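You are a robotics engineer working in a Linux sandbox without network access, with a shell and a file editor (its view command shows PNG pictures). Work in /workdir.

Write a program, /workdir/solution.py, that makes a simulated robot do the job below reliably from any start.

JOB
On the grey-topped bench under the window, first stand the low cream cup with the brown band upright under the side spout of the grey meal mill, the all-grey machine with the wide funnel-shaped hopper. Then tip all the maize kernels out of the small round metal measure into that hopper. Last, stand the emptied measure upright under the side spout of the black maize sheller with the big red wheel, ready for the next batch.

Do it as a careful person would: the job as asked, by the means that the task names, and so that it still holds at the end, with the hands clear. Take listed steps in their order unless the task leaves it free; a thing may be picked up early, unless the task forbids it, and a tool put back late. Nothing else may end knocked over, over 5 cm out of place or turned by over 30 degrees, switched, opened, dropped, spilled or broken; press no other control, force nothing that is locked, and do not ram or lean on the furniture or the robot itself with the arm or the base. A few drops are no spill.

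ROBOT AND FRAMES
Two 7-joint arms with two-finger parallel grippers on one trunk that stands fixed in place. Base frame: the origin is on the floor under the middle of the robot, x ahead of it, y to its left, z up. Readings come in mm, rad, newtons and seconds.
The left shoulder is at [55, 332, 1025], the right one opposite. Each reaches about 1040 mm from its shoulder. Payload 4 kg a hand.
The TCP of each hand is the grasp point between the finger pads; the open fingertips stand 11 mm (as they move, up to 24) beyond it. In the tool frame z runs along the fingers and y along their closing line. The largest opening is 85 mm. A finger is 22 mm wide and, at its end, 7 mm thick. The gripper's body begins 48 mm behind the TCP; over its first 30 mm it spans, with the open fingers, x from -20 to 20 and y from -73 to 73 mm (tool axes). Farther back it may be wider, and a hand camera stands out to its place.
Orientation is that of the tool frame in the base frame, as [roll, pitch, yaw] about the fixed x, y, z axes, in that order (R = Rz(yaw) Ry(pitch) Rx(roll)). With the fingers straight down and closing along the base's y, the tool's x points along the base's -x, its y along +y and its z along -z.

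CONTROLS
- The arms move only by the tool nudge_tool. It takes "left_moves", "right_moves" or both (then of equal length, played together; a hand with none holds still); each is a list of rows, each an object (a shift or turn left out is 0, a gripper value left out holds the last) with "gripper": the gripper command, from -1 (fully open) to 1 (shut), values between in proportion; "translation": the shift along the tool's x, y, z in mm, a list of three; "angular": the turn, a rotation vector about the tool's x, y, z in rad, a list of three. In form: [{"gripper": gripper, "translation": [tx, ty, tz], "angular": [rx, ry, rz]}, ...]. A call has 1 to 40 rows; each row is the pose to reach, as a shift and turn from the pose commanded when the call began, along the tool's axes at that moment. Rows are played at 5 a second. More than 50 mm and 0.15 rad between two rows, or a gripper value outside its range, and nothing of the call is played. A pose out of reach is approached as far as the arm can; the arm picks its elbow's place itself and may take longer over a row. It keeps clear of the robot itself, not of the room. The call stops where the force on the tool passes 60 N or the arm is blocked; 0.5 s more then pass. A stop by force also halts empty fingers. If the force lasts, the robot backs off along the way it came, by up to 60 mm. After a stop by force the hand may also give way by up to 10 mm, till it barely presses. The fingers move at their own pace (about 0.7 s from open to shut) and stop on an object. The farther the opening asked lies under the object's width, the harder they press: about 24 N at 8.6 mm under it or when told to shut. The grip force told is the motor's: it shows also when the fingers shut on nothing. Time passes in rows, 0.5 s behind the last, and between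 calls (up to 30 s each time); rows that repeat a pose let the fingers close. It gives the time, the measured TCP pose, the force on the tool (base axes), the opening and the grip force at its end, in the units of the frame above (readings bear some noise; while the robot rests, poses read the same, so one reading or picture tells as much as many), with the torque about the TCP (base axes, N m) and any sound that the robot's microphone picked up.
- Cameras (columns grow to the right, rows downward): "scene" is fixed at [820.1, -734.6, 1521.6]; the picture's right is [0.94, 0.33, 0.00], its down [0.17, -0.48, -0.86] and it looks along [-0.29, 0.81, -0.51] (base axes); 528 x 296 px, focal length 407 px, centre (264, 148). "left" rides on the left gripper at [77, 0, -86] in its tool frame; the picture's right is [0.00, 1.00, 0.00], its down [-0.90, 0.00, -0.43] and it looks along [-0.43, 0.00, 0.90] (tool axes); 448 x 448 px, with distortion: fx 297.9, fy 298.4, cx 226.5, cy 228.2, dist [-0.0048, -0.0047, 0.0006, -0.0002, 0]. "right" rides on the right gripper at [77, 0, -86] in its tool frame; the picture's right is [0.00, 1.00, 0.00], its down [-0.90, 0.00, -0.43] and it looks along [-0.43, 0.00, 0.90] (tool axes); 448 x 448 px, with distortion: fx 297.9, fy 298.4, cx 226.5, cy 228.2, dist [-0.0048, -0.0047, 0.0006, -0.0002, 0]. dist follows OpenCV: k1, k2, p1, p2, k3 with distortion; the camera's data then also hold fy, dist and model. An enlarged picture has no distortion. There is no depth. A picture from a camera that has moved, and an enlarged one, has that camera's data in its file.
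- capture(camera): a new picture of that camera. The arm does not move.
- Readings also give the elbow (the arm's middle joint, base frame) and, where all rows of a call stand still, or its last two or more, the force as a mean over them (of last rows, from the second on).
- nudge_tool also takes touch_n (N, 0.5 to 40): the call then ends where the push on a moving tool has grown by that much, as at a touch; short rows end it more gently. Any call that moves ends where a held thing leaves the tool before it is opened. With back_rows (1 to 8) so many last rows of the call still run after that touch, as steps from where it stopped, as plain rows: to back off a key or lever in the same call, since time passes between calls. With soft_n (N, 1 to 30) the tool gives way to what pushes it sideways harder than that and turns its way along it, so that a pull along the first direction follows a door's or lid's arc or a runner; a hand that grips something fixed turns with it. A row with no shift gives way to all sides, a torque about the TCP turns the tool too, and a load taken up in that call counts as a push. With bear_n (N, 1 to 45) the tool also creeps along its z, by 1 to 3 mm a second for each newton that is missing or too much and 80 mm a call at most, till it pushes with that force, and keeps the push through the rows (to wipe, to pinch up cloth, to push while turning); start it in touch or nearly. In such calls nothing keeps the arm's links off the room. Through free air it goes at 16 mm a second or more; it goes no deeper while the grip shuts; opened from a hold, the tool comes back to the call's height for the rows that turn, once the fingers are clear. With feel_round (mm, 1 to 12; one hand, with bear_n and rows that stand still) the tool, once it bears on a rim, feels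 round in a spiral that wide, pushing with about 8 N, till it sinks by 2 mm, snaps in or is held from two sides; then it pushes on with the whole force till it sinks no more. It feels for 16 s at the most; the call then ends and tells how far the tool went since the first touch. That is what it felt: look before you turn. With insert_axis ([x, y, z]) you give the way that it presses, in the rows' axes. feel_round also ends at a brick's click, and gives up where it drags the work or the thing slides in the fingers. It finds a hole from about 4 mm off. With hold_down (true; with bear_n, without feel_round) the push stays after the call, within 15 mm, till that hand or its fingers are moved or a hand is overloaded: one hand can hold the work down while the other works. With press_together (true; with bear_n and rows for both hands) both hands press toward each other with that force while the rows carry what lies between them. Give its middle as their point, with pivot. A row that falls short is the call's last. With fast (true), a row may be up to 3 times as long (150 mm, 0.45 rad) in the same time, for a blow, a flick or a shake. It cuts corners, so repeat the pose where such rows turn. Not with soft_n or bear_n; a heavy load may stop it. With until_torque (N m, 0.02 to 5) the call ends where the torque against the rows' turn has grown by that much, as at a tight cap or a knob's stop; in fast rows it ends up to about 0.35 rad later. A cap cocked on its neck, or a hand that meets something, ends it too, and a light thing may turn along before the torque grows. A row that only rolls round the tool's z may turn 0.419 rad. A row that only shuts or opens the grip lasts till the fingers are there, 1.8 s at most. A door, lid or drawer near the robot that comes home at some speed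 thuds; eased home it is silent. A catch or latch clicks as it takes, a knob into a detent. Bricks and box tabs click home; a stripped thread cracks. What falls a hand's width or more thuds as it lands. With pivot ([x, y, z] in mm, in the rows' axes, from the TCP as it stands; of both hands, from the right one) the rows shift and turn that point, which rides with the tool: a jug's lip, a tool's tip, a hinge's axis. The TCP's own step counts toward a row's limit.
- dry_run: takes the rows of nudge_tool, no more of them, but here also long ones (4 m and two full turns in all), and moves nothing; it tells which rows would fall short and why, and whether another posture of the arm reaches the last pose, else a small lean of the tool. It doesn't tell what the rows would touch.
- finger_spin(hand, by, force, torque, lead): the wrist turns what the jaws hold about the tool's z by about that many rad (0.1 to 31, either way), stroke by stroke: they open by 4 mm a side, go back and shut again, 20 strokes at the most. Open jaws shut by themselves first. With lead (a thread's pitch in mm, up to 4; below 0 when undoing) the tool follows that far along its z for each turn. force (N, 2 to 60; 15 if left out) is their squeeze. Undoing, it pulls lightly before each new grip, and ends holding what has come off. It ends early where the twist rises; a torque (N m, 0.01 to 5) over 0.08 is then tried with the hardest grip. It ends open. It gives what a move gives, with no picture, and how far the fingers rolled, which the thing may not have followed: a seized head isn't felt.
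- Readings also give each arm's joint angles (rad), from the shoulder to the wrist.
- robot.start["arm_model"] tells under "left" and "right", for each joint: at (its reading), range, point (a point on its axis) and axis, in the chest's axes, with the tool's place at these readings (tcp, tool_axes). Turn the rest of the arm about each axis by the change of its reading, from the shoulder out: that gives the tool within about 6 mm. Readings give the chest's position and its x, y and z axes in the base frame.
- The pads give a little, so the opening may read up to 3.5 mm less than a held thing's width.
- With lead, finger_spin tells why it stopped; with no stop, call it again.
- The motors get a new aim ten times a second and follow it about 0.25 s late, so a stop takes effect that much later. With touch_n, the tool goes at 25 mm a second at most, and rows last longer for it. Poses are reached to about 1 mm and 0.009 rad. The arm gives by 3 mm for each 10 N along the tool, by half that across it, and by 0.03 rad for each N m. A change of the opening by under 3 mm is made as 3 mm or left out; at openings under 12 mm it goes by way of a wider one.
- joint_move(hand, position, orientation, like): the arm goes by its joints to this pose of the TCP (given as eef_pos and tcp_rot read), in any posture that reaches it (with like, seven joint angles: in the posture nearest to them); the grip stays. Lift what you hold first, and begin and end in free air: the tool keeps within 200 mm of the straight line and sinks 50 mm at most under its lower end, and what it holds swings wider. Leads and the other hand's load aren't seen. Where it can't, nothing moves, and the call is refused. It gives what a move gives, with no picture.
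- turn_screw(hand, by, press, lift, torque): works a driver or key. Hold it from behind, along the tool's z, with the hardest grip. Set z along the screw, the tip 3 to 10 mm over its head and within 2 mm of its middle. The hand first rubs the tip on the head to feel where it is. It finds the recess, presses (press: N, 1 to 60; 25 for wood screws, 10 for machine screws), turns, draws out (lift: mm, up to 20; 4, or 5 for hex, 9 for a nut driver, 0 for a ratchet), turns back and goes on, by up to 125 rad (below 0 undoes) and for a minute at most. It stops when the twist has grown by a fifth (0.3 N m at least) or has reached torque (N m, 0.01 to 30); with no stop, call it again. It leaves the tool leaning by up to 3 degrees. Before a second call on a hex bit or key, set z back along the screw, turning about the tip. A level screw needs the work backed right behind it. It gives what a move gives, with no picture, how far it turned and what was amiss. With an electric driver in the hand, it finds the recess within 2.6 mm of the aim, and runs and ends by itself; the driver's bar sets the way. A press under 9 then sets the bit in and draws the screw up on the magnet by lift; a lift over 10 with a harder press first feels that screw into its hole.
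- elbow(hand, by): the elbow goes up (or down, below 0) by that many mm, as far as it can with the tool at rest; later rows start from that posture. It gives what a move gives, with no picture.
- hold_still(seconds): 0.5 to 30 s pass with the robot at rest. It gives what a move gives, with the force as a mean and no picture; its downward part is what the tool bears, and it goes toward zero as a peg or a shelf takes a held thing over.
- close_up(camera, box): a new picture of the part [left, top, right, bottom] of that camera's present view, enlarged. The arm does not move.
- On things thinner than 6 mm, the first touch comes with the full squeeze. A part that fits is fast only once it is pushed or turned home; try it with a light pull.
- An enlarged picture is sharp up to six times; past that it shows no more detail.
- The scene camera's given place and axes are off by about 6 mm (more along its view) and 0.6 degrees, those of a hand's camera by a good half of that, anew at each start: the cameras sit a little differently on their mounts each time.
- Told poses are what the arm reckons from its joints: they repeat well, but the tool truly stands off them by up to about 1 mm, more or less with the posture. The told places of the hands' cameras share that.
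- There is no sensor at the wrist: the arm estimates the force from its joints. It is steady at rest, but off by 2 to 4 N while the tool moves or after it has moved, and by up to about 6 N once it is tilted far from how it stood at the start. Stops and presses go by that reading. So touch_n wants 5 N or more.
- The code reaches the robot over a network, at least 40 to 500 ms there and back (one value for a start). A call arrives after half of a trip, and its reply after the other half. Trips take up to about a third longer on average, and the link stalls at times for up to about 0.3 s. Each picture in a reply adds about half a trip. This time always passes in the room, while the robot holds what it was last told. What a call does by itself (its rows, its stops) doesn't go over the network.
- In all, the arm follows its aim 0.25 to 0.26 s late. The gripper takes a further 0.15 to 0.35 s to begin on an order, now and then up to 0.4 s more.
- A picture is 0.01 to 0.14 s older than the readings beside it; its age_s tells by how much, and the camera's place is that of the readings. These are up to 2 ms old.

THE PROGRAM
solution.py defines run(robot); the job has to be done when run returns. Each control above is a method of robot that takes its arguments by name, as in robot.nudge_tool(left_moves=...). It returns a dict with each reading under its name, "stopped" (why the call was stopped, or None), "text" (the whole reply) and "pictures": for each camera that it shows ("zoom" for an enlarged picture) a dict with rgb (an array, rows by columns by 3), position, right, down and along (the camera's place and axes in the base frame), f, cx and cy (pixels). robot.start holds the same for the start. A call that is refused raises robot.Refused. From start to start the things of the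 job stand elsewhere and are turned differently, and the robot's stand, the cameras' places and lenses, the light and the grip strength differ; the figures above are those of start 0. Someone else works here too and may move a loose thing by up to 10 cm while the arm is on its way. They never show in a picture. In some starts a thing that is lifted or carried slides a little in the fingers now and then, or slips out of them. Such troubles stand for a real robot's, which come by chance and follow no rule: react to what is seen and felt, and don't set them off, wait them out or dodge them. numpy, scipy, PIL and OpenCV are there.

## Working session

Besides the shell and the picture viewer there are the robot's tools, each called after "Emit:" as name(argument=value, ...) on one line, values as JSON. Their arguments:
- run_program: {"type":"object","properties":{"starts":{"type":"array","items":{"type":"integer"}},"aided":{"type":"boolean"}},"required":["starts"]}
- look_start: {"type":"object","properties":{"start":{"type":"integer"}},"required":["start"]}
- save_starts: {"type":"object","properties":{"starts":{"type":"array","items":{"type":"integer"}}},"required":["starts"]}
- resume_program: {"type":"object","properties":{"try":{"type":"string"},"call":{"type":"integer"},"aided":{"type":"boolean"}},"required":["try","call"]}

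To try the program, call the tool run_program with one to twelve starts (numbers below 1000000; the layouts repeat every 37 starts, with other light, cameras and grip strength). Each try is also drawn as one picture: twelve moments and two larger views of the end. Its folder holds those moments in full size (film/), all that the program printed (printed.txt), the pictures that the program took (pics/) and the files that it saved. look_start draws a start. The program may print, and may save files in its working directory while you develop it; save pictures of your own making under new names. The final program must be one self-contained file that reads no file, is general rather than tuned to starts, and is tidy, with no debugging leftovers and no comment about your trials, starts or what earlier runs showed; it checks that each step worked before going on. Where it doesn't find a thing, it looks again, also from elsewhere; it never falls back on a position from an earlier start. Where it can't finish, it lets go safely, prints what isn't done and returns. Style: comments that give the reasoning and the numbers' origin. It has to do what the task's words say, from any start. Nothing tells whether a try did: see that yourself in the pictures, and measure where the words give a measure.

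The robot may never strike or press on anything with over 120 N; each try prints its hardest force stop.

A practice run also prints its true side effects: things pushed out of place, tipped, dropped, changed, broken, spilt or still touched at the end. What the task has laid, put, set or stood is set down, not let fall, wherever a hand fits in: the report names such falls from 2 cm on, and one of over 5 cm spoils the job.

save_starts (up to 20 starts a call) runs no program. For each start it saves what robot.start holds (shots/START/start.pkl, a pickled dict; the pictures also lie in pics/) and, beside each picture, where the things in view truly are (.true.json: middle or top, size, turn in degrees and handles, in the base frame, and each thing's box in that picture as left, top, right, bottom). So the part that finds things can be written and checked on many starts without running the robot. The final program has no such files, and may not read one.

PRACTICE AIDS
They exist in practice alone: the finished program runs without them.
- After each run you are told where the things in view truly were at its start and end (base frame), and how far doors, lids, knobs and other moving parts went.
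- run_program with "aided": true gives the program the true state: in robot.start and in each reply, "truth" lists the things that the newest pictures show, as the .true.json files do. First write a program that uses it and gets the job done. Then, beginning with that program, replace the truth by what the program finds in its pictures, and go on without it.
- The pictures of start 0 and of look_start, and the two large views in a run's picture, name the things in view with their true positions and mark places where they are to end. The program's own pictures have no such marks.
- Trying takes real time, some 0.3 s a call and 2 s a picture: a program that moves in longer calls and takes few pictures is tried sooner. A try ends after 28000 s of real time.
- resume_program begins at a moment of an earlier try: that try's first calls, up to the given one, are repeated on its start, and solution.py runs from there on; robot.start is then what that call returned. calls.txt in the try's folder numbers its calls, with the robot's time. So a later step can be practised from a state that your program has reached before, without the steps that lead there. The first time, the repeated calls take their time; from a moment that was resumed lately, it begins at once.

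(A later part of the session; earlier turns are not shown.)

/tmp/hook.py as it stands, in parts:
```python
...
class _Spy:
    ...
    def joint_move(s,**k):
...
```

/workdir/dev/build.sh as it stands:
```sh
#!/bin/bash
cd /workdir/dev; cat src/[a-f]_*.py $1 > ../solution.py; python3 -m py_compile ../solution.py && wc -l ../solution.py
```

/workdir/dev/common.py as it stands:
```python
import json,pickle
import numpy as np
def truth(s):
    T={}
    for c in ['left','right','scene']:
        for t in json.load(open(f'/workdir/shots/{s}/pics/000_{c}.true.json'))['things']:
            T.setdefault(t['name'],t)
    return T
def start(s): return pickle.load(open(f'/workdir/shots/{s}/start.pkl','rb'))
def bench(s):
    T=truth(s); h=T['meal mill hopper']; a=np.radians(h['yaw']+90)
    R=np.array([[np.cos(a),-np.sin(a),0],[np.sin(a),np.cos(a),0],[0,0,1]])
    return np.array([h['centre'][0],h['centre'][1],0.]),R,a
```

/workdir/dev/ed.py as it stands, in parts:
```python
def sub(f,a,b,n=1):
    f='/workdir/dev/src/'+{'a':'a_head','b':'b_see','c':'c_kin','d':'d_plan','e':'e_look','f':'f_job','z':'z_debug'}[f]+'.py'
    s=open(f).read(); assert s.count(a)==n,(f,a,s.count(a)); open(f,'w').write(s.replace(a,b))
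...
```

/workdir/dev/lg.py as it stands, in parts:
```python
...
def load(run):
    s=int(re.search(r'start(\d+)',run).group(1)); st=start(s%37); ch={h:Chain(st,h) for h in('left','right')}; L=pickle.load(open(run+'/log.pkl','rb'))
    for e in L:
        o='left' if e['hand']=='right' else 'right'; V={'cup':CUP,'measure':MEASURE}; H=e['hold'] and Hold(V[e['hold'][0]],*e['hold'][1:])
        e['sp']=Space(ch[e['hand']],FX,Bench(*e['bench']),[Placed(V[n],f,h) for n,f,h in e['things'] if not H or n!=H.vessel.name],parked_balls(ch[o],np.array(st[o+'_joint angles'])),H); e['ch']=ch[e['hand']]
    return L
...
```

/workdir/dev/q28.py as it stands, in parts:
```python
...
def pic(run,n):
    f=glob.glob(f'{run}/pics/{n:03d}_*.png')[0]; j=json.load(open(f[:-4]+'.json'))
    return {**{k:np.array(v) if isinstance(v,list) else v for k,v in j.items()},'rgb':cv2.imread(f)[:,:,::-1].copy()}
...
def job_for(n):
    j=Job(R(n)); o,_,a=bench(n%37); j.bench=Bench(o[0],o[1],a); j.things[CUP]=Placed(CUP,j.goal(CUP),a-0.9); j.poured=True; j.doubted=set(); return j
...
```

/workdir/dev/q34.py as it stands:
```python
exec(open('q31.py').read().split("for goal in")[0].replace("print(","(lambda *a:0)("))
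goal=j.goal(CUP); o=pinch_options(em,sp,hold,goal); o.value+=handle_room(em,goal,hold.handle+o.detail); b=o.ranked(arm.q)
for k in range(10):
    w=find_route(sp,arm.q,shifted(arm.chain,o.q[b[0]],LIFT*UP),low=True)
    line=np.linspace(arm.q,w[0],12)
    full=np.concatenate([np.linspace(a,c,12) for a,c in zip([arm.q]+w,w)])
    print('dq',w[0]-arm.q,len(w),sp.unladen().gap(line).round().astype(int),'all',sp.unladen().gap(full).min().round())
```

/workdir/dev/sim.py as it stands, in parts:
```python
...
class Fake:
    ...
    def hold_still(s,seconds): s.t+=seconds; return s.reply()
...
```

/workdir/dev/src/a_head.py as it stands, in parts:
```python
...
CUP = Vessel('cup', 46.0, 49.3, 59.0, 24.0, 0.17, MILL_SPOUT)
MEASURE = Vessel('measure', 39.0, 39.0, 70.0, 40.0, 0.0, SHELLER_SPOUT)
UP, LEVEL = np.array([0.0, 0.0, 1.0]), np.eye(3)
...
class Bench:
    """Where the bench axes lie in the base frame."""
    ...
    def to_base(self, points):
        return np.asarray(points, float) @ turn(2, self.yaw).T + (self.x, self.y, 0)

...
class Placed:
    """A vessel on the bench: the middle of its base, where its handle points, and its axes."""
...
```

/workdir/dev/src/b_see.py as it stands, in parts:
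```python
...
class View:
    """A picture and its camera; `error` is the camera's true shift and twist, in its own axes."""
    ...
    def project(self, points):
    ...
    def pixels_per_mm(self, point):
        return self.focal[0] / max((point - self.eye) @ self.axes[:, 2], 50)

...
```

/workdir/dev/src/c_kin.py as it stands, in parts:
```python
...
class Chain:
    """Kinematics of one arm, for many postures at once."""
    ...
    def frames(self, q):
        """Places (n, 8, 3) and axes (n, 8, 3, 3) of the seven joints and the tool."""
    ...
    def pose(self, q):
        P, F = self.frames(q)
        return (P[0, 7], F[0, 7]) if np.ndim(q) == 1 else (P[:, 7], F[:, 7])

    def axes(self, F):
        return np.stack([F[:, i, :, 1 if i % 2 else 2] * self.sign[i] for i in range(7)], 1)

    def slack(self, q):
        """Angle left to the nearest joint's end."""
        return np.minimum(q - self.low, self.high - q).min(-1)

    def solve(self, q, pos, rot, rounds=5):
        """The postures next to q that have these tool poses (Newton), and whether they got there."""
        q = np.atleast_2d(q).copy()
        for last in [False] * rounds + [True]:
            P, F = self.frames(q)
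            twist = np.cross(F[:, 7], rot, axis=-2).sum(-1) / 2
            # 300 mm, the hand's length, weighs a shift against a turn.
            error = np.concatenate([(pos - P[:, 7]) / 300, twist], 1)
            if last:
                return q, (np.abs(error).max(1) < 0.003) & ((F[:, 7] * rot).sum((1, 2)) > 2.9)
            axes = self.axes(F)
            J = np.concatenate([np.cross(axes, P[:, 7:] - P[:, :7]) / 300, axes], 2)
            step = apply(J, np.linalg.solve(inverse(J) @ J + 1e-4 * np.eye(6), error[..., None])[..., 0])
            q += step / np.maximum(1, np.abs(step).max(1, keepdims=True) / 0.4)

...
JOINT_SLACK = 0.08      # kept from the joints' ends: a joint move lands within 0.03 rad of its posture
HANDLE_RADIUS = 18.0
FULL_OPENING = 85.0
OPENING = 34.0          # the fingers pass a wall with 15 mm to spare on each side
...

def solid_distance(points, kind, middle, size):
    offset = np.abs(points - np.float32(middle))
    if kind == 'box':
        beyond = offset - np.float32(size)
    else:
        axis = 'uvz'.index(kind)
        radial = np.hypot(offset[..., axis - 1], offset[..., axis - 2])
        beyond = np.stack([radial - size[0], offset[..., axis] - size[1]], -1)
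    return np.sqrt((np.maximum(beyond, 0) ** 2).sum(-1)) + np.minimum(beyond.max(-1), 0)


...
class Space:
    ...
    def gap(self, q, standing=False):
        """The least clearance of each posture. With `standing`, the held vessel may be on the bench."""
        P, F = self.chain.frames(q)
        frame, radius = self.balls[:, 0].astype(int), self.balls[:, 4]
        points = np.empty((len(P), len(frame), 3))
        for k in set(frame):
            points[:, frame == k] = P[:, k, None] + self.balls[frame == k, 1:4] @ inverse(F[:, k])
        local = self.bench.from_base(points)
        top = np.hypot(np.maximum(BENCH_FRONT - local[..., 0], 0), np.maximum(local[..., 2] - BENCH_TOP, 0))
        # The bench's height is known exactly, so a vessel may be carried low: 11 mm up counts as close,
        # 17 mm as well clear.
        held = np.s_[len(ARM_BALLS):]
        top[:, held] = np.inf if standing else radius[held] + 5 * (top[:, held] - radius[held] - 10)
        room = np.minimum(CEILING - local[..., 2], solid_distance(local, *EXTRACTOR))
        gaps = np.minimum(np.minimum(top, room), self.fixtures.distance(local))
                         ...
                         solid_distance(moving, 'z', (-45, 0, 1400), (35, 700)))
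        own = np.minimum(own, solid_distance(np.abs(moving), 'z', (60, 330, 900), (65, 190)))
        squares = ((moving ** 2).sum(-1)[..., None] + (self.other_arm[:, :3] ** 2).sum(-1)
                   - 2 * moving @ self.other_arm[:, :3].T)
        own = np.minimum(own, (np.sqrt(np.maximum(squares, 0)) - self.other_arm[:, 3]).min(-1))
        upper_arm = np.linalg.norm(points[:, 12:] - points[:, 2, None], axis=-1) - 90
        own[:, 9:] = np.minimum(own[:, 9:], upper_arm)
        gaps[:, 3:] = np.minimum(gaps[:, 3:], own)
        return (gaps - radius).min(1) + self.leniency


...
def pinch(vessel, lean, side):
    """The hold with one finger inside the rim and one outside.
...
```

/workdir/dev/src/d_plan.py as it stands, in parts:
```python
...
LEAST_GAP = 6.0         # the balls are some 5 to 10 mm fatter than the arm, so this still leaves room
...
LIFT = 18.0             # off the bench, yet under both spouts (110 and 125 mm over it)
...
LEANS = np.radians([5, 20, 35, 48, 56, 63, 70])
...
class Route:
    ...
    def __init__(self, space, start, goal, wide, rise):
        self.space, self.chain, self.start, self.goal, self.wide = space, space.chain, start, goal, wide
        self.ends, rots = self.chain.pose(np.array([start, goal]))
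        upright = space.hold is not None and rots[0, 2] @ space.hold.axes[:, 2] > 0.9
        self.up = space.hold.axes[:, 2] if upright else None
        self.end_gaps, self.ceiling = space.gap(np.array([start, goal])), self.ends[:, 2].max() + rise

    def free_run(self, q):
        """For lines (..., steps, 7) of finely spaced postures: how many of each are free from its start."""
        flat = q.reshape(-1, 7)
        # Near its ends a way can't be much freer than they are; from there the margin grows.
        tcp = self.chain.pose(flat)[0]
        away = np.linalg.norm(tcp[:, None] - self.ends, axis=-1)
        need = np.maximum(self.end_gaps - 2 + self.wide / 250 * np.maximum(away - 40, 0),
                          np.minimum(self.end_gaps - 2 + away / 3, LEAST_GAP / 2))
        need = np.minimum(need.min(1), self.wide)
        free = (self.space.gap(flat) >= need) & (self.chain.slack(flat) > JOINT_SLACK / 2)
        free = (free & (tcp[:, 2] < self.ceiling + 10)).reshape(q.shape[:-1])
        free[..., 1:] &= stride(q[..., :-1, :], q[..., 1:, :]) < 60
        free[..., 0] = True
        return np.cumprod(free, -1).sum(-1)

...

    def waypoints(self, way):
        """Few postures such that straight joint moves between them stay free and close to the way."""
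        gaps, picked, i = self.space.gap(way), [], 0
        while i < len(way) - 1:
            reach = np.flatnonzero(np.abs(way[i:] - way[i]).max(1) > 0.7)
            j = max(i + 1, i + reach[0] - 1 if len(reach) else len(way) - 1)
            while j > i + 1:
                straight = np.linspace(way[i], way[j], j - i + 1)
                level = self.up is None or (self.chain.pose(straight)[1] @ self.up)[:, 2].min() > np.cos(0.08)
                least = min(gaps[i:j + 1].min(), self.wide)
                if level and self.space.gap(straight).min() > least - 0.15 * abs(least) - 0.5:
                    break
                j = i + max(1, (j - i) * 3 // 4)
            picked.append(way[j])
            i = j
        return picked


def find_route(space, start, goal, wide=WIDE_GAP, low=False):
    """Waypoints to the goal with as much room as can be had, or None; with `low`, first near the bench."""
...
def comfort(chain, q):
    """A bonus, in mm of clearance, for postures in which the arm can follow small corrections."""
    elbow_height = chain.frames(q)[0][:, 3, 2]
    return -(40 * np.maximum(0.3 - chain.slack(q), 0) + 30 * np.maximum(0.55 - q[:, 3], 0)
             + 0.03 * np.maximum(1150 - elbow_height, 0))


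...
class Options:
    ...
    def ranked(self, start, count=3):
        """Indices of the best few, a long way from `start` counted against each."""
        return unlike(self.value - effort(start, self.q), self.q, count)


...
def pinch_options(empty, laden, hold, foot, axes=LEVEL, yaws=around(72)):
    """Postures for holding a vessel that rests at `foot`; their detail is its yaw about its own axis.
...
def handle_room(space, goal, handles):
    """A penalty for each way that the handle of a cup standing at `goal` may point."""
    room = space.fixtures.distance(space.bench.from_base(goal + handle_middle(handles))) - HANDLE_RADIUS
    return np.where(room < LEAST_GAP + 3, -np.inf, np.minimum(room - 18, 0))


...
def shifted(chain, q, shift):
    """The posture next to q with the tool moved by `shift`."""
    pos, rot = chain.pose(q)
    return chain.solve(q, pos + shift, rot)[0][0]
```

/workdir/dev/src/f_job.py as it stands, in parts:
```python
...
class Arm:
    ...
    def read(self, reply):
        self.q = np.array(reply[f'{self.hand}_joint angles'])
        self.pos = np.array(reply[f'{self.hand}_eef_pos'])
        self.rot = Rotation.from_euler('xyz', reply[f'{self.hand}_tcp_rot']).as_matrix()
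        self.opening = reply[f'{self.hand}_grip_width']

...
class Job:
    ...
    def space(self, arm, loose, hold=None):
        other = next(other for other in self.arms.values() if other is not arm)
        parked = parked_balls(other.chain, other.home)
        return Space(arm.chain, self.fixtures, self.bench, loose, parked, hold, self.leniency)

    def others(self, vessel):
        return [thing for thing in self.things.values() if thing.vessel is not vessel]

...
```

Emit:
run_program(starts=[0])

```text
start 0: the program ran to its end; ended at 117 s after 78 calls; force stops 0; side effects: none; picture: runs/036_start0/film.png
truly, at the start (base frame, mm): cider cup middle [913.0, 289.0, 829.0], turned -67.0 degrees; meal mill cup spot top [650.0, 32.0, 800.0], turned -90.0 degrees; maize measure middle [739.0, 434.0, 835.0], turned 61.0 degrees; meal mill hopper middle [650.0, 150.0, 1029.0], turned -90.0 degrees; sheller cup spot top [650.0, 400.0, 800.0], turned -90.0 degrees; sheller crank middle [588.0, 540.0, 945.0], turned to -0.0 degrees (shut 0.0, open 360.0); meal mill crank middle [545.0, 150.0, 875.0], turned to 0.0 degrees (shut 0.0, open 360.0); sausage filler crank middle [528.0, -150.0, 862.0], turned to 0.0 degrees (shut 0.0, open 360.0); egg middle [528.0, -610.0, 824.0], turned -13.0 degrees
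truly, at the end (base frame, mm): cider cup middle [913.0, 289.0, 829.0], turned -67.0 degrees; meal mill cup spot top [650.0, 32.0, 800.0], turned -90.0 degrees; maize measure middle [739.0, 434.0, 835.0], turned 61.0 degrees; meal mill hopper middle [650.0, 150.0, 1029.0], turned -90.0 degrees; sheller cup spot top [650.0, 400.0, 800.0], turned -90.0 degrees; churn crank middle [567.0, 1400.0, 861.0], turned to 0.0 degrees (shut 0.0, open 360.0); skim bowl middle [670.0, 1105.0, 843.0], turned 90.0 degrees; sausage filler crank middle [528.0, -150.0, 862.0], turned to 0.0 degrees (shut 0.0, open 360.0); egg middle [528.0, -610.0, 824.0], turned -13.0 degrees
truly, parts that move: sheller crank turns from 0 (shut) to 360 (open) degrees: -0 at the start, -0 to -0 on the way, -0 at the end; meal mill crank turns from 0 (shut) to 360 (open) degrees: 0 at the start, 0 to 0 on the way, 0 at the end; sausage filler crank turns from 0 (shut) to 360 (open) degrees: 0 at the start, 0 to 0 on the way, 0 at the end; churn crank turns from 0 (shut) to 360 (open) degrees: 0 at the start, 0 to 0 on the way, 0 at the end
[22.53 18.34] lift 1.70 swing 1.50 reach 535
[25.72 22.18] lift 2.30 swing 2.40 reach 599
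[28.03 24.93] lift 2.30 swing 2.30 reach 644
[29.43 26.63] lift 2.30 swing 2.40 reach 671
[30.63 28.15] lift 2.30 swing 2.30 reach 693
[31.68 29.66] lift 2.30 swing 1.60 reach 709
[32.5  30.97] lift 1.60 swing 1.50 reach 720
[33.31 32.28] lift 1.60 swing 1.60 reach 724
```

```bash
cd /workdir/dev; tail -10 ../runs/034_start468/calls.txt | tr '\n' ';'; tail -19 ../runs/035_start468/calls.txt | tr '\n' ';'; cat > src/x_line.py <<'E'

def run(robot):
    np.set_printoptions(precision=3,suppress=True,linewidth=200)
    ch=Chain(robot.start,'left'); q0=np.array(robot.start['left_joint angles'])
    def go(q):
        t0=robot.hold_still(seconds=.5)['time']
        pos,rot=ch.pose(q); r=robot.joint_move(hand='left',position=pos.tolist(),like=q.tolist(),orientation=Rotation.from_matrix(rot).as_euler('xyz').tolist())
        print('%.1f'%(r['time']-t0),np.array(r['left_joint angles'])-q0,(np.array(r['left_eef_pos'])-pos).round(1),r['left_contact_force'],r['stopped'] and r['stopped'][:50],[l for l in r['text'].split('\n') if 'leant' in l])
    for d2,d4 in ((-.1,0),(0,0),(-.3,0),(0,0),(-.6,0),(0,0),(-.3,.2),(0,0)): go(q0+np.array([0,d2,0,d4,0,0,0]))
E
./build.sh src/x_line.py
```

```text
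43 84.3 s capture;44 85.5 s joint_move;45 86.7 s joint_move;46 87.9 s joint_move;47 89.5 s joint_move;48 91.8 s joint_move;49 92.9 s joint_move;50 94.1 s joint_move;51 95.2 s joint_move;52 96.8 s joint_move;43 84.3 s capture;44 87.7 s joint_move;45 89.5 s joint_move;46 91.0 s joint_move;47 92.2 s joint_move;48 93.7 s joint_move;49 95.0 s joint_move;50 96.5 s joint_move;51 97.9 s joint_move;52 99.5 s joint_move;53 101.4 s joint_move;54 103.0 s joint_move;55 104.2 s joint_move;56 105.8 s joint_move;57 107.2 s joint_move;58 108.8 s joint_move;59 110.2 s joint_move;60 112.1 s joint_move;61 112.9 s joint_move;1728 ../solution.py
```

Emit:
resume_program(try="030_start468", call=43)

```text
start 468: the program ran to its end; ended at 108 s after 16 calls; force stops 0; side effects: feed cup is still touched; picture: runs/037_start468/film.png
truly, at the start (base frame, mm): cider cup middle [963.0, 153.0, 829.0], turned 83.0 degrees; meal mill cup spot top [650.0, -168.0, 800.0], turned -90.0 degrees; maize measure middle [769.0, 202.0, 835.0], turned 8.0 degrees; meal mill hopper middle [650.0, -50.0, 1029.0], turned -90.0 degrees; sheller cup spot top [650.0, 200.0, 800.0], turned -90.0 degrees; sheller crank middle [588.0, 340.0, 945.0], turned to -0.0 degrees (shut 0.0, open 360.0); sausage filler crank middle [528.0, -350.0, 862.0], turned to 0.0 degrees (shut 0.0, open 360.0); meal mill crank middle [545.0, -50.0, 875.0], turned to 0.0 degrees (shut 0.0, open 360.0)
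truly, at the end (base frame, mm): cider cup middle [1010.0, 212.0, 829.0], turned 77.0 degrees; meal mill cup spot top [650.0, -168.0, 800.0], turned -90.0 degrees; maize measure middle [769.0, 202.0, 835.0], turned 8.0 degrees; meal mill hopper middle [650.0, -50.0, 1029.0], turned -90.0 degrees; sheller cup spot top [650.0, 200.0, 800.0], turned -90.0 degrees; maize cob middle [957.0, 300.0, 817.0], turned -90.0 degrees; maize cob middle [957.0, 350.0, 817.0], turned -90.0 degrees; maize cob middle [957.0, 400.0, 817.0], turned -90.0 degrees; sausage filler crank middle [528.0, -350.0, 862.0], turned to 0.0 degrees (shut 0.0, open 360.0); meal mill crank middle [545.0, -50.0, 875.0], turned to 0.0 degrees (shut 0.0, open 360.0)
truly, parts that move: sheller crank turns from 0 (shut) to 360 (open) degrees: -0 at the start, -0 to -0 on the way, -0 at the end; sausage filler crank turns from 0 (shut) to 360 (open) degrees: 0 at the start, 0 to 0 on the way, 0 at the end; meal mill crank turns from 0 (shut) to 360 (open) degrees: 0 at the start, 0 to 0 on the way, 0 at the end
1.2 [-0.009 -0.068 -0.009 -0.03   0.013  0.023 -0.007] [ -1.3   0.2 -24.8] [-1.4, -1.0, -5.3] None []
1.3 [ 0.003  0.011 -0.019  0.005  0.035 -0.008 -0.016] [ -2.   -1.1 -11.7] [-2.6, -0.9, -5.6] None []
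1.7 [-0.014 -0.08  -0.082 -0.018  0.095  0.013 -0.025] [   5.4   -3.8 -210.7] [1.5, 0.3, -4.6] stopped (left hand): the arm was blocked; the comm []
1.1 [-0.011  0.002 -0.089 -0.005  0.112 -0.001 -0.033] [-1.2  0.5 -8.5] [-2.5, 0.8, -5.5] None []
1.9 [-0.03  -0.153 -0.115 -0.075  0.116  0.067 -0.012] [  77.9  -44.9 -401.9] [-3.2, -3.1, 9.1] stopped (left hand): the arm was blocked; the comm []
1.2 [-0.004 -0.007 -0.025 -0.009  0.037  0.007 -0.012] [ 0.4 -0.6  5.8] [-1.6, -0.8, -3.3] None []
1.8 [-0.018 -0.319 -0.045  0.157  0.051  0.042 -0.012] [-2.5 -2.3 17.7] [-2.2, -0.7, 0.7] None []
2.6 [-0.007 -0.003 -0.072 -0.002  0.096 -0.007 -0.03 ] [-0.4 -0.6 -1.7] [-1.8, -0.3, -2.8] None []
```

```bash
cd /workdir/dev; cat > q36.py <<'E'
from q35 import *
rows=[]
for f in sorted(glob.glob('../runs/*/log.pkl')):
    try: L=load(f[:-8])
    except Exception as x: continue
    for e in L:
        if 'err' in e and np.abs(e['q1']-e['q0']).max()<.02: continue
        dq=e['q']-e['q0']; line=np.linspace(e['q0'],e['q'],5); m=moment(e['ch'],line)
        lift=-dq[1]*np.sign(m.mean()); err=e['ch'].pose(e['q1'])[0]-e['ch'].pose(e['q'])[0]
        if lift>.06 and np.abs(m).max()>(28.5 if e['hold'] else 30.5): print(f[8:-8],e['hold'] and e['hold'][0],'M %.1f>%.1f lift %.2f of %.2f zerr %.1f'%(abs(m[0]),abs(m[-1]),lift,np.abs(dq).max(),err[2]),e.get('err','')[20:50])
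E
python3 q36.py
cat > src/x_line.py <<'E'

def moment(ch,q):
    P,F=ch.frames(q); ax=ch.axes(F)[:,1]
    pts=[(1.16,(P[:,1]+P[:,2])/2),(1.16,(P[:,2]+P[:,3])/2),(.93,(P[:,3]+P[:,4])/2),(.68,(P[:,4]+P[:,5])/2),(.68,(P[:,5]+P[:,6])/2),(.5,P[:,6]),(1.1,P[:,7]-F[:,7,:,2]*100)]
    return sum(m*9.81e-3*(np.cross(p-P[:,1],-UP)*ax).sum(1) for m,p in pts)
def run(robot):
    np.set_printoptions(precision=2,suppress=True,linewidth=200)
    ch=Chain(robot.start,'left'); q0=np.array(robot.start['left_joint angles'])
    def go(q,show=True):
        t0=robot.hold_still(seconds=.5)['time']
        pos,rot=ch.pose(q); r=robot.joint_move(hand='left',position=pos.tolist(),like=q.tolist(),orientation=Rotation.from_matrix(rot).as_euler('xyz').tolist())
        if show: print('%.1f'%(r['time']-t0),moment(ch,np.array([a,q])),'z%.0f'%pos[2],(np.array(r['left_eef_pos'])-pos).round(1),bool(r['stopped']),[l for l in r['text'].split('\n') if 'leant' in l])
    go(q0+[0,-.3,0,.25,0,0,0],False)
    for q2,q4 in ((.75,.9),(.85,.8),(.95,.7),(1.05,.6),(1.12,.55),(1.2,.5),(1.28,.45),(1.35,.4)):
        a=q0.copy(); a[1],a[3]=q2,q4; go(a,False); go(a-[0,.15,0,0,0,0,0])
E
./build.sh src/x_line.py
```

```text
015_start20 cup M 32.6>29.9 lift 0.19 of 0.40 zerr 0.4 
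015_start20 cup M 29.9>27.0 lift 0.15 of 0.26 zerr -0.2 
015_start24 cup M 30.7>29.9 lift 0.10 of 0.38 zerr 0.0 
015_start24 cup M 29.0>20.3 lift 0.45 of 0.69 zerr -0.3 
015_start24 measure M 30.8>23.9 lift 0.50 of 0.50 zerr 1.0 
019_start234 measure M 29.4>22.7 lift 0.49 of 0.49 zerr 0.9 
019_start238 cup M 32.0>26.3 lift 0.43 of 0.70 zerr -0.9 
019_start238 measure M 28.6>28.7 lift 0.06 of 0.67 zerr -0.4 
019_start239 measure M 31.4>29.3 lift 0.25 of 0.70 zerr 0.2 
019_start239 measure M 29.3>27.2 lift 0.10 of 0.38 zerr -0.7 
020_start253 measure M 30.9>27.3 lift 0.40 of 0.40 zerr 1.0 
020_start254 cup M 30.5>28.4 lift 0.16 of 0.27 zerr -0.1 
021_start4 measure M 29.4>28.4 lift 0.12 of 0.21 zerr -0.7 
021_start9 measure M 31.2>27.9 lift 0.35 of 0.35 zerr -0.8 
022_start1 measure M 31.3>26.9 lift 0.40 of 0.50 zerr 0.0 
022_start6 measure M 28.9>25.9 lift 0.24 of 0.50 zerr 0.2 
022_start9 measure M 31.2>27.9 lift 0.36 of 0.36 zerr -0.2 
022_start9 measure M 29.5>26.0 lift 0.15 of 0.27 zerr 1.6 
023_start6 measure M 29.6>28.6 lift 0.16 of 0.22 zerr 0.2 
023_start9 measure M 31.2>28.0 lift 0.34 of 0.34 zerr -0.3 
023_start9 measure M 31.0>25.3 lift 0.35 of 0.56 zerr -0.6 
024_start335 measure M 30.8>29.5 lift 0.20 of 0.43 zerr 1.3 
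024_start335 measure M 29.5>27.3 lift 0.15 of 0.30 zerr 0.0 
024_start338 cup M 31.9>25.2 lift 0.54 of 0.55 zerr -0.5 
024_start340 measure M 28.7>20.8 lift 0.69 of 0.69 zerr -0.1 
024_start341 measure M 29.8>27.4 lift 0.28 of 0.28 zerr -1.7 
024_start343 cup M 31.8>25.5 lift 0.30 of 0.70 zerr 0.8 
024_start344 measure M 29.1>22.0 lift 0.56 of 0.56 zerr -0.3 
024_start353 cup M 32.4>29.8 lift 0.21 of 0.34 zerr -0.5 
024_start353 cup M 29.7>20.0 lift 0.45 of 0.67 zerr -0.4 
024_start353 measure M 30.4>29.0 lift 0.22 of 0.28 zerr 0.3 
024_start353 measure M 29.0>25.7 lift 0.27 of 0.27 zerr -0.3 
024_start365 cup M 30.9>22.1 lift 0.47 of 0.69 zerr 0.3 
025_start371 measure M 28.5>28.6 lift 0.10 of 0.69 zerr -0.9 
025_start377 measure M 28.7>27.1 lift 0.28 of 0.41 zerr 0.9 
025_start379 measure M 31.2>29.3 lift 0.25 of 0.33 zerr -1.0 
025_start379 measure M 29.3>25.9 lift 0.23 of 0.29 zerr -0.9 
025_start382 measure M 29.5>25.5 lift 0.46 of 0.47 zerr 0.3 
025_start386 cup M 31.8>27.6 lift 0.45 of 0.45 zerr -0.4 
025_start386 measure M 28.7>28.8 lift 0.06 of 0.68 zerr -0.1 
025_start390 cup M 32.6>30.3 lift 0.23 of 0.32 zerr -2.8 
025_start390 cup M 30.4>22.5 lift 0.32 of 0.68 zerr -0.1 
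025_start393 cup M 32.4>32.5 lift 0.09 of 0.09 zerr -10.8 
025_start393 cup M 32.6>32.6 lift 0.09 of 0.36 zerr 0.1 
025_start393 None M 29.7>30.9 lift 0.11 of 0.51 zerr 1.4 
025_start393 cup M 31.5>28.0 lift 0.47 of 0.47 zerr 0.5 
025_start394 cup M 30.9>30.0 lift 0.13 of 0.13 zerr -1.1 
025_start394 cup M 30.1>26.5 lift 0.33 of 0.33 zerr -0.7 
025_start399 measure M 28.8>28.4 lift 0.11 of 0.37 zerr -0.2 
025_start399 cup M 31.8>26.1 lift 0.42 of 0.69 zerr -0.2 
025_start399 measure M 30.6>26.4 lift 0.37 of 0.37 zerr -0.5 
029_start424 measure M 29.3>27.3 lift 0.31 of 0.68 zerr -0.9 
033_start468 None M 30.7>24.9 lift 0.42 of 0.55 zerr 0.9 
033_start468 cup M 32.2>30.6 lift 0.16 of 0.51 zerr 0.8 
033_start468 cup M 30.6>28.6 lift 0.07 of 0.35 zerr -0.5 
033_start468 cup M 30.1>26.9 lift 0.34 of 0.34 zerr -22.5 : the held thing left the tool
1734 ../solution.py
```

Emit:
resume_program(try="030_start468", call=43)

```text
start 468: the program ran to its end; ended at 134 s after 34 calls; force stops 0; side effects: feed cup is still touched; picture: runs/038_start468/film.png
truly, at the start (base frame, mm): cider cup middle [963.0, 153.0, 829.0], turned 83.0 degrees; meal mill cup spot top [650.0, -168.0, 800.0], turned -90.0 degrees; maize measure middle [769.0, 202.0, 835.0], turned 8.0 degrees; meal mill hopper middle [650.0, -50.0, 1029.0], turned -90.0 degrees; sheller cup spot top [650.0, 200.0, 800.0], turned -90.0 degrees; sheller crank middle [588.0, 340.0, 945.0], turned to -0.0 degrees (shut 0.0, open 360.0); sausage filler crank middle [528.0, -350.0, 862.0], turned to 0.0 degrees (shut 0.0, open 360.0); meal mill crank middle [545.0, -50.0, 875.0], turned to 0.0 degrees (shut 0.0, open 360.0)
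truly, at the end (base frame, mm): cider cup middle [1017.0, 225.0, 1031.0], turned 79.0 degrees; meal mill cup spot top [650.0, -168.0, 800.0], turned -90.0 degrees; maize measure middle [769.0, 202.0, 835.0], turned 8.0 degrees; meal mill hopper middle [650.0, -50.0, 1029.0], turned -90.0 degrees; sheller cup spot top [650.0, 200.0, 800.0], turned -90.0 degrees; maize cob middle [957.0, 300.0, 817.0], turned -90.0 degrees; sausage filler crank middle [528.0, -350.0, 862.0], turned to 0.0 degrees (shut 0.0, open 360.0); maize cob middle [957.0, 350.0, 817.0], turned -90.0 degrees; maize cob middle [957.0, 400.0, 817.0], turned -90.0 degrees; meal mill crank middle [545.0, -50.0, 875.0], turned to 0.0 degrees (shut 0.0, open 360.0)
truly, parts that move: sheller crank turns from 0 (shut) to 360 (open) degrees: -0 at the start, -0 to -0 on the way, -0 at the end; sausage filler crank turns from 0 (shut) to 360 (open) degrees: 0 at the start, 0 to 0 on the way, 0 at the end; meal mill crank turns from 0 (shut) to 360 (open) degrees: 0 at the start, 0 to 0 on the way, 0 at the end; separator milk cock turns from 0 (shut) to 30 (open) degrees: -0 at the start, -0 to -0 on the way, -0 at the end
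1.4 [24.41 21.98] z1326 [ 0.4 -0.4 -0.3] False []
1.4 [26.25 24.02] z1306 [-0.2 -0.7  0. ] False []
1.4 [27.94 25.94] z1280 [ 0.3 -0.2 -0.7] False []
1.3 [29.44 27.71] z1246 [ 0.5 -0.2  0.3] False []
1.5 [30.28 28.78] z1210 [-0.7 -0.9  5. ] False []
1.4 [31.06 29.85] z1163 [  1.3   3.3 -11. ] False []
1.4 [31.69 30.79] z1112 [-2.7  0.1 11.9] False []
1.4 [32.14 31.5 ] z1069 [ 0.9  1.  -0.2] False []
```

```bash
cd /workdir/dev; cp final_v5.py ../solution.py; for f in ../runs/*/dbg.txt; do grep -A1 -E "> 0\.[0-7] z" $f | grep -v '^--' | paste - - | grep slipped | sed "s|^|${f:8:13} |" | cut -c1-110; done; grep -l "slipped out" ../runs/*/printed.txt | while read f; do [ -f ${f%printed.txt}dbg.txt ] || echo $f $(grep "slipped out" $f | cut -c14-22); done; ls -d ../runs/0[12][0-9]_* ../runs/030* | wc -l
cat > q37.py <<'E'
from q35 import *
X=[];Y=[]
for f in sorted(glob.glob('../runs/02[45]*/log.pkl')):
    for e in load(f[:-8]):
        P=e['ch'].frames(e['q'])[0][0]; X.append(np.linalg.norm((P[:,:2]-e['ch'].shoulder[:2]),axis=1)); Y.append(abs(moment(e['ch'],e['q'][None])[0]))
X=np.array(X);Y=np.array(Y);k=Y>24
for nm,x in (('mean2-7',X[:,2:].mean(1)),('wrist',X[:,5]),('f6',X[:,6]),('mean all',X.mean(1))):
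    p=np.polyfit(Y[k],x[k],1); print(nm,np.polyval(p,[28,29,30,31,32.5]).round(),'sd Nm',(np.std(x[k]-np.polyval(p,Y[k]))/p[0]).round(2))
E
python3 q37.py
```

```text
019_start236/   82     w 9.2 > 0.0 z 185	  82 SETBACK the measure has slipped out of the fingers
019_start241/  102     w 8.8 > 0.0 z 91	 102 SETBACK the measure has slipped out of the fingers
020_start257/  151     w 6.0 > 0.0 z 244	 151 SETBACK the measure has slipped out of the fingers
021_start4/db  128     w 2.7 > 0.0 z 70	 128 SETBACK the measure has slipped out of the fingers
021_start4/db  189     w 2.7 > 0.0 z 49	 189 SETBACK the measure has slipped out of the fingers
024_start346/   64     w 7.6 > 0.0 z 106	  64 SETBACK the cup has slipped out of the fingers
025_start390/  191     w 9.6 > 0.0 z 113	 191 SETBACK the measure has slipped out of the fingers
033_start468/  181     w 9.2 > 0.0 z 229	 181 SETBACK the cup has slipped out of the fingers
../runs/012_start13/printed.txt cup has s
../runs/014_start29/printed.txt measure h
../runs/015_start24/printed.txt measure h measure h
../runs/028_start421/printed.txt measure h measure h
../runs/028_start424/printed.txt measure h
../runs/030_start457/printed.txt measure h measure h
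../runs/030_start464/printed.txt measure h
../runs/030_start468/printed.txt measure h
109
mean2-7 [549. 566. 583. 600. 626.] sd Nm 0.76
wrist [645. 659. 674. 688. 710.] sd Nm 2.16
f6 [737. 762. 787. 812. 850.] sd Nm 1.06
mean all [413. 425. 438. 451. 470.] sd Nm 0.76
```

```bash
cd /workdir/dev; cat ed.py; cat > e40.py <<'E'
from ed import sub
sub('c','''    def solve(self, q, pos, rot, rounds=5):''','''    def stretch(self, q):
        """How far the arm's weight hangs out: the mean level distance of its outer joints from the shoulder."""
        return np.linalg.norm((self.frames(q)[0][:, 2:] - self.shoulder)[..., :2], axis=-1).mean(1)

    def solve(self, q, pos, rot, rounds=5):''')
sub('c','''HANDLE_RADIUS = 18.0
''','''STRAINED = 570.0        # from this stretch on (30 N m), the shoulder lifts at half the other joints' pace or less
HANDLE_RADIUS = 18.0
''')
sub('c','''    float)


def solid_distance''','''    float)
LINK_BALLS = 15         # so many of them lie on the links and the wrist, the others on the hand


def solid_distance''')
sub('c','''        """The least clearance of each posture. With `standing`, the held vessel may be on the bench."""
''','''        """The least clearance of each posture. With `standing`, the held vessel may be on the bench."""
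        return self.gaps(q, standing).min(1)

    def gaps(self, q, standing=False):
        """The same in two parts: that of the links, and that of the hand with its load."""
''')
sub('c','''        return (gaps - radius).min(1) + self.leniency''','''        return np.minimum.reduceat(gaps - radius, [0, LINK_BALLS], axis=1) + self.leniency''')
sub('d','''space.gap(np.array([start, goal])), self.ends''','''space.gaps(np.array([start, goal])), self.ends''')
sub('d','''    def free_run(self, q):
        """For lines (..., steps, 7) of finely spaced postures: how many of each are free from its start."""
        flat = q.reshape(-1, 7)
        # Near its ends a way can't be much freer than they are; from there the margin grows.
        tcp = self.chain.pose(flat)[0]
        away = np.linalg.norm(tcp[:, None] - self.ends, axis=-1)
        need = np.maximum(self.end_gaps - 2 + self.wide / 250 * np.maximum(away - 40, 0),
                          np.minimum(self.end_gaps - 2 + away / 3, LEAST_GAP / 2))
        need = np.minimum(need.min(1), self.wide)
        free = (self.space.gap(flat) >= need) & (self.chain.slack(flat) > JOINT_SLACK / 2)
''','''    def needs(self, tcp):
        """The clearances that the links and the hand have to keep with the tool at these places.

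        Near its ends a way can't be much freer than they are; from there the margin grows.
        """
        away = np.linalg.norm(tcp[:, None] - self.ends, axis=-1)[..., None]
        need = np.maximum(self.end_gaps - 2 + self.wide / 250 * np.maximum(away - 40, 0),
                          np.minimum(self.end_gaps - 2 + away / 3, LEAST_GAP / 2))
        return np.minimum(need.min(1), self.wide)

    def free_run(self, q):
        """For lines (..., steps, 7) of finely spaced postures: how many of each are free from its start."""
        flat = q.reshape(-1, 7)
        tcp = self.chain.pose(flat)[0]
        free = (self.space.gaps(flat) >= self.needs(tcp)).all(1) & (self.chain.slack(flat) > JOINT_SLACK / 2)
''')
sub('d','''    def waypoints(self, way):
        """Few postures such that straight joint moves between them stay free and close to the way."""
        gaps, picked, i = self.space.gap(way), [], 0
''','''    def in_one_move(self, part):
        """Whether a straight joint move can stand for this part of a way."""
        straight = np.linspace(part[0], part[-1], len(part))
        tcp, rot = self.chain.pose(straight)
        if self.up is not None and (rot @ self.up)[:, 2].min() < np.cos(0.08):
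            return False
        # A strained shoulder falls behind, and the arm would pass too low; between moves it catches up.
        if abs(part[0, 1]) - abs(part[-1, 1]) > 0.05 and self.chain.stretch(straight).max() > STRAINED:
            return False
        least = np.maximum(np.minimum(self.space.gaps(part).min(0), self.wide), self.needs(tcp))
        return (self.space.gaps(straight) > least - 0.15 * np.abs(least) - 0.5).all()

    def waypoints(self, way):
        """Few postures such that straight joint moves between them stay free and close to the way."""
        picked, i = [], 0
''')
sub('d','''            while j > i + 1:
                straight = np.linspace(way[i], way[j], j - i + 1)
                level = self.up is None or (self.chain.pose(straight)[1] @ self.up)[:, 2].min() > np.cos(0.08)
                least = min(gaps[i:j + 1].min(), self.wide)
                if level and self.space.gap(straight).min() > least - 0.15 * abs(least) - 0.5:
                    break
''','''            while j > i + 1 and not self.in_one_move(way[i:j + 1]):
''')
sub('d','''             + 0.03 * np.maximum(1150 - elbow_height, 0))''','''             + 0.03 * np.maximum(1150 - elbow_height, 0) + 0.1 * np.maximum(chain.stretch(q) - STRAINED, 0))''')
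E
python3 e40.py && ./build.sh && python3 q34.py; cat simx.py | head -40; nproc
```

```text
def sub(f,a,b,n=1):
    f='/workdir/dev/src/'+{'a':'a_head','b':'b_see','c':'c_kin','d':'d_plan','e':'e_look','f':'f_job','z':'z_debug'}[f]+'.py'
    s=open(f).read(); assert s.count(a)==n,(f,a,s.count(a)); open(f,'w').write(s.replace(a,b))
def span(f,a,b,new):
    f='/workdir/dev/src/'+{'a':'a_head','b':'b_see','c':'c_kin','d':'d_plan','e':'e_look','f':'f_job','z':'z_debug'}[f]+'.py'
    s=open(f).read(); assert s.count(a)==1,(a,s.count(a)); i=s.index(a); j=len(s) if b is None else s.index(b,i); open(f,'w').write(s[:i]+new+s[j:])
1741 ../solution.py
dq [ 0.004 -0.044 -0.011  0.02  -0.012  0.009  0.048] 16 [47 47 47 47 47 47 47 47 47 47 47 48] all 7.0
dq [ 0.014 -0.043 -0.019  0.08  -0.004 -0.04   0.045] 16 [47 47 47 47 48 48 48 48 48 49 49 49] all 10.0
dq [ 0.001 -0.044 -0.022  0.063 -0.007 -0.029  0.054] 14 [47 47 47 47 47 47 47 47 47 47 47 47] all 10.0
dq [ 0.009 -0.049 -0.014  0.054 -0.004 -0.011  0.043] 14 [47 47 47 47 47 48 48 48 48 48 49 49] all 10.0
dq [-0.049 -0.043 -0.03  -0.075 -0.005  0.07   0.065] 16 [47 46 45 45 44 43 43 42 41 41 40 40] all 10.0
dq [ 0.019 -0.042 -0.014  0.076 -0.005 -0.034  0.04 ] 15 [47 47 47 48 48 48 49 49 49 49 49 49] all 10.0
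dq [ 0.002 -0.043 -0.025  0.067 -0.009 -0.029  0.054] 16 [47 47 47 47 47 47 47 47 48 48 48 48] all 10.0
dq [ 0.025 -0.032 -0.002  0.04   0.     0.002  0.011] 10 [47 47 47 46 45 44 43 43 42 41 40 39] all 10.0
dq [-0.015 -0.044 -0.009 -0.045 -0.002  0.07   0.029] 9 [47 47 47 47 47 47 47 47 47 47 47 47] all 10.0
dq [ 0.031 -0.046 -0.003  0.04  -0.008  0.004  0.033] 15 [47 47 46 45 44 42 41 40 39 38 37 36] all 10.0
import sim; from sim import *
_i=Fake.__init__
def init(s,n,ns,mover,slip,seed):
    _i(s,n,ns,mover,slip,seed); rng=np.random.default_rng(n)
    # vessels from another layout with the same turn of the bench, jittered
    same=[k for k in range(37) if abs(bench(k)[2]-s.B.yaw)<.1]
    while 1:
        k=rng.choice(same); T=truth(k); o,R,a=bench(k); B=ns['Bench'](o[0],o[1],a)
        P=[B.from_base(T[x]['centre'][:2]+[800])+np.r_[rng.normal(0,25,2),0] for x in('cider cup','maize measure')]; h=rng.uniform(-np.pi,np.pi)
        if all(s.fx.distance(p+(0,0,30))>62 and 50<p[0]<362 for p in P) and np.linalg.norm(P[0]-P[1])>125: break
    s.foot={'cup':s.B.to_base(P[0]),'measure':s.B.to_base(P[1])}; s.handle=h; s.info=f'B{s.B.x:.0f},{s.B.y:.0f},{np.degrees(s.B.yaw):.0f} c{P[0][:2].round()} h{np.degrees(h-s.B.yaw):.0f} m{P[1][:2].round()}'; INFO[n]=s.info
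INFO={}; Fake.__init__=init
def two(a):
    r=one(a); return r+(' '+INFO[a[0]] if 'FAIL' in r or 'Setback' in r or '-v' in a[1] else '')
if __name__=='__main__':
    opt=[a for a in sys.argv[1:] if a[0]=='-']; S=[int(a) for a in sys.argv[1:] if a[0]!='-']
    for l in Pool(2).imap(two,[(n,opt) for n in S]): print(l,flush=True)
2
```

```bash
cd /workdir/dev; cat > src/x_line.py <<'E'

def run(robot):
    np.set_printoptions(precision=2,suppress=True,linewidth=200)
    j=Job(robot); j.bench=Bench(650,-50,0); arm=j.arm; arm.camera_error=np.zeros(6); hold=arm.hold=pinch(CUP,LEANS[4],-1)
    ahead=arm.rot@hold.axes[:,0]; hold.handle=np.radians(81)-np.arctan2(ahead[1],ahead[0]); q0=arm.q
    j.things={MEASURE:Placed(MEASURE,j.bench.to_base((120,250,800)))}; sp=j.space(arm,j.others(CUP),hold); em=j.space(arm,j.others(CUP))
    for goal in (j.goal(CUP),j.goal(CUP),j.goal(CUP),j.bench.to_base((235,60,800))):
        o=pinch_options(em,sp,hold,goal); o.value+=handle_room(em,goal,hold.handle+o.detail); b=o.ranked(arm.q)
        w=find_route(sp,arm.q,shifted(arm.chain,o.q[b[0]],LIFT*UP),low=True)[:-2]; out=[]
        for q in w:
            pos,rot=arm.chain.pose(q); r=robot.joint_move(hand='left',position=pos.tolist(),like=q.tolist(),orientation=Rotation.from_matrix(rot).as_euler('xyz').tolist()); arm.read(r)
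            out.append('%d:%+.0f%s%s'%(arm.chain.stretch(q)[0],arm.pos[2]-pos[2],'B' if r['stopped'] else '','L' if 'leant' in r['text'] else ''))
        print(' '.join(out))
        for q in w[-2::-1]+[q0]:
            with suppress(Setback): arm.go(q)
E
./build.sh src/x_line.py
```

```text
1756 ../solution.py
```

Emit:
resume_program(try="030_start468", call=43)

```text
start 468: the program ran to its end; ended at 265 s after 100 calls; force stops 0; side effects: feed cup tipped; feed cup was dropped, not set down; cider cup was let fall 8 cm into its place; picture: runs/039_start468/film.png
truly, at the start (base frame, mm): cider cup middle [963.0, 153.0, 829.0], turned 83.0 degrees; meal mill cup spot top [650.0, -168.0, 800.0], turned -90.0 degrees; maize measure middle [769.0, 202.0, 835.0], turned 8.0 degrees; meal mill hopper middle [650.0, -50.0, 1029.0], turned -90.0 degrees; sheller cup spot top [650.0, 200.0, 800.0], turned -90.0 degrees; sheller crank middle [588.0, 340.0, 945.0], turned to -0.0 degrees (shut 0.0, open 360.0); sausage filler crank middle [528.0, -350.0, 862.0], turned to 0.0 degrees (shut 0.0, open 360.0); meal mill crank middle [545.0, -50.0, 875.0], turned to 0.0 degrees (shut 0.0, open 360.0)
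truly, at the end (base frame, mm): cider cup middle [1020.0, -12.0, 831.0], turned -63.0 degrees; meal mill cup spot top [650.0, -168.0, 800.0], turned -90.0 degrees; maize measure middle [769.0, 202.0, 835.0], turned 8.0 degrees; meal mill hopper middle [650.0, -50.0, 1029.0], turned -90.0 degrees; sheller cup spot top [650.0, 200.0, 800.0], turned -90.0 degrees; maize cob middle [957.0, 300.0, 817.0], turned -90.0 degrees; maize cob middle [957.0, 350.0, 817.0], turned -90.0 degrees; maize cob middle [957.0, 400.0, 817.0], turned -90.0 degrees; sausage filler crank middle [528.0, -350.0, 862.0], turned to 0.0 degrees (shut 0.0, open 360.0); meal mill crank middle [545.0, -50.0, 875.0], turned to 0.0 degrees (shut 0.0, open 360.0)
truly, parts that move: sheller crank turns from 0 (shut) to 360 (open) degrees: -0 at the start, -0 to -0 on the way, -0 at the end; sausage filler crank turns from 0 (shut) to 360 (open) degrees: 0 at the start, 0 to 0 on the way, 0 at the end; meal mill crank turns from 0 (shut) to 360 (open) degrees: 0 at the start, 0 to 0 on the way, 0 at the end
625:+3 621:-0 615:+0 610:-1 604:-2 597:-1 590:+0 582:-0 574:-0 566:-2 525:-0 550:-1 541:-1
626:-1 621:-1 616:+0 610:-0 604:-1 598:-1 591:-0 583:-1 574:-1 565:+0 517:+0 523:-0 532:-0
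625:+1 621:+3 617:+1 612:+1 607:+5B 599:-1 593:-1 586:-2 578:-1 570:+1 562:+1 538:+0 542:+1 551:+1 545:+1
623:+0 617:-0 609:-0 600:-0 589:-1 578:+1 565:-0 530:-0
```

```bash
cd /workdir/dev; ./build.sh; cat > q38.py <<'E'
from q28 import *
run='../runs/033_start468'; j=job_for(468); fs=sorted(glob.glob(run+'/pics/*_right.png')); ns=[int(f.split('/')[-1].split('_')[0]) for f in fs]; print(ns)
c=np.array([854,-43,831.]); ims=[]
for n in [n for n in ns if n>=115][:40]:
    p=pic(run,n); v=View(p); px=v.project(c)
    if 40<px[0]<408 and 40<px[1]<330 and len(ims)<12:
        s=v.pixels_per_mm(c); M=np.float32([[1.9/s,0,160-px[0]*1.9/s],[0,1.9/s,160-px[1]*1.9/s]]); im=cv2.warpAffine(p['rgb'][:,:,::-1],M,(320,320),flags=cv2.INTER_CUBIC)
        cv2.putText(im,f'{n} {(v.eye-c).round()}',(2,12),0,.4,(0,255,0)); ims.append(im)
cv2.imwrite('m.png',np.vstack([np.hstack(ims[k:k+4]) for k in (0,4,8)]))
E
python3 q38.py
```

```text
1741 ../solution.py
[0, 81, 90, 102, 108, 115, 122, 132, 136, 141, 147, 155, 161, 168, 248, 257, 265, 271, 275, 280, 290, 295, 303, 365, 370, 377, 384, 392, 399, 406, 413, 418, 425, 455, 458, 465, 472, 476, 480, 485, 491, 497, 506, 513, 516, 525, 531, 538, 542, 549, 560, 563, 569, 578, 582, 586, 592, 599, 606, 614, 650, 653, 660, 666, 670, 674, 680, 691, 694, 700, 707, 712, 716, 721, 728, 733, 741, 777]
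```

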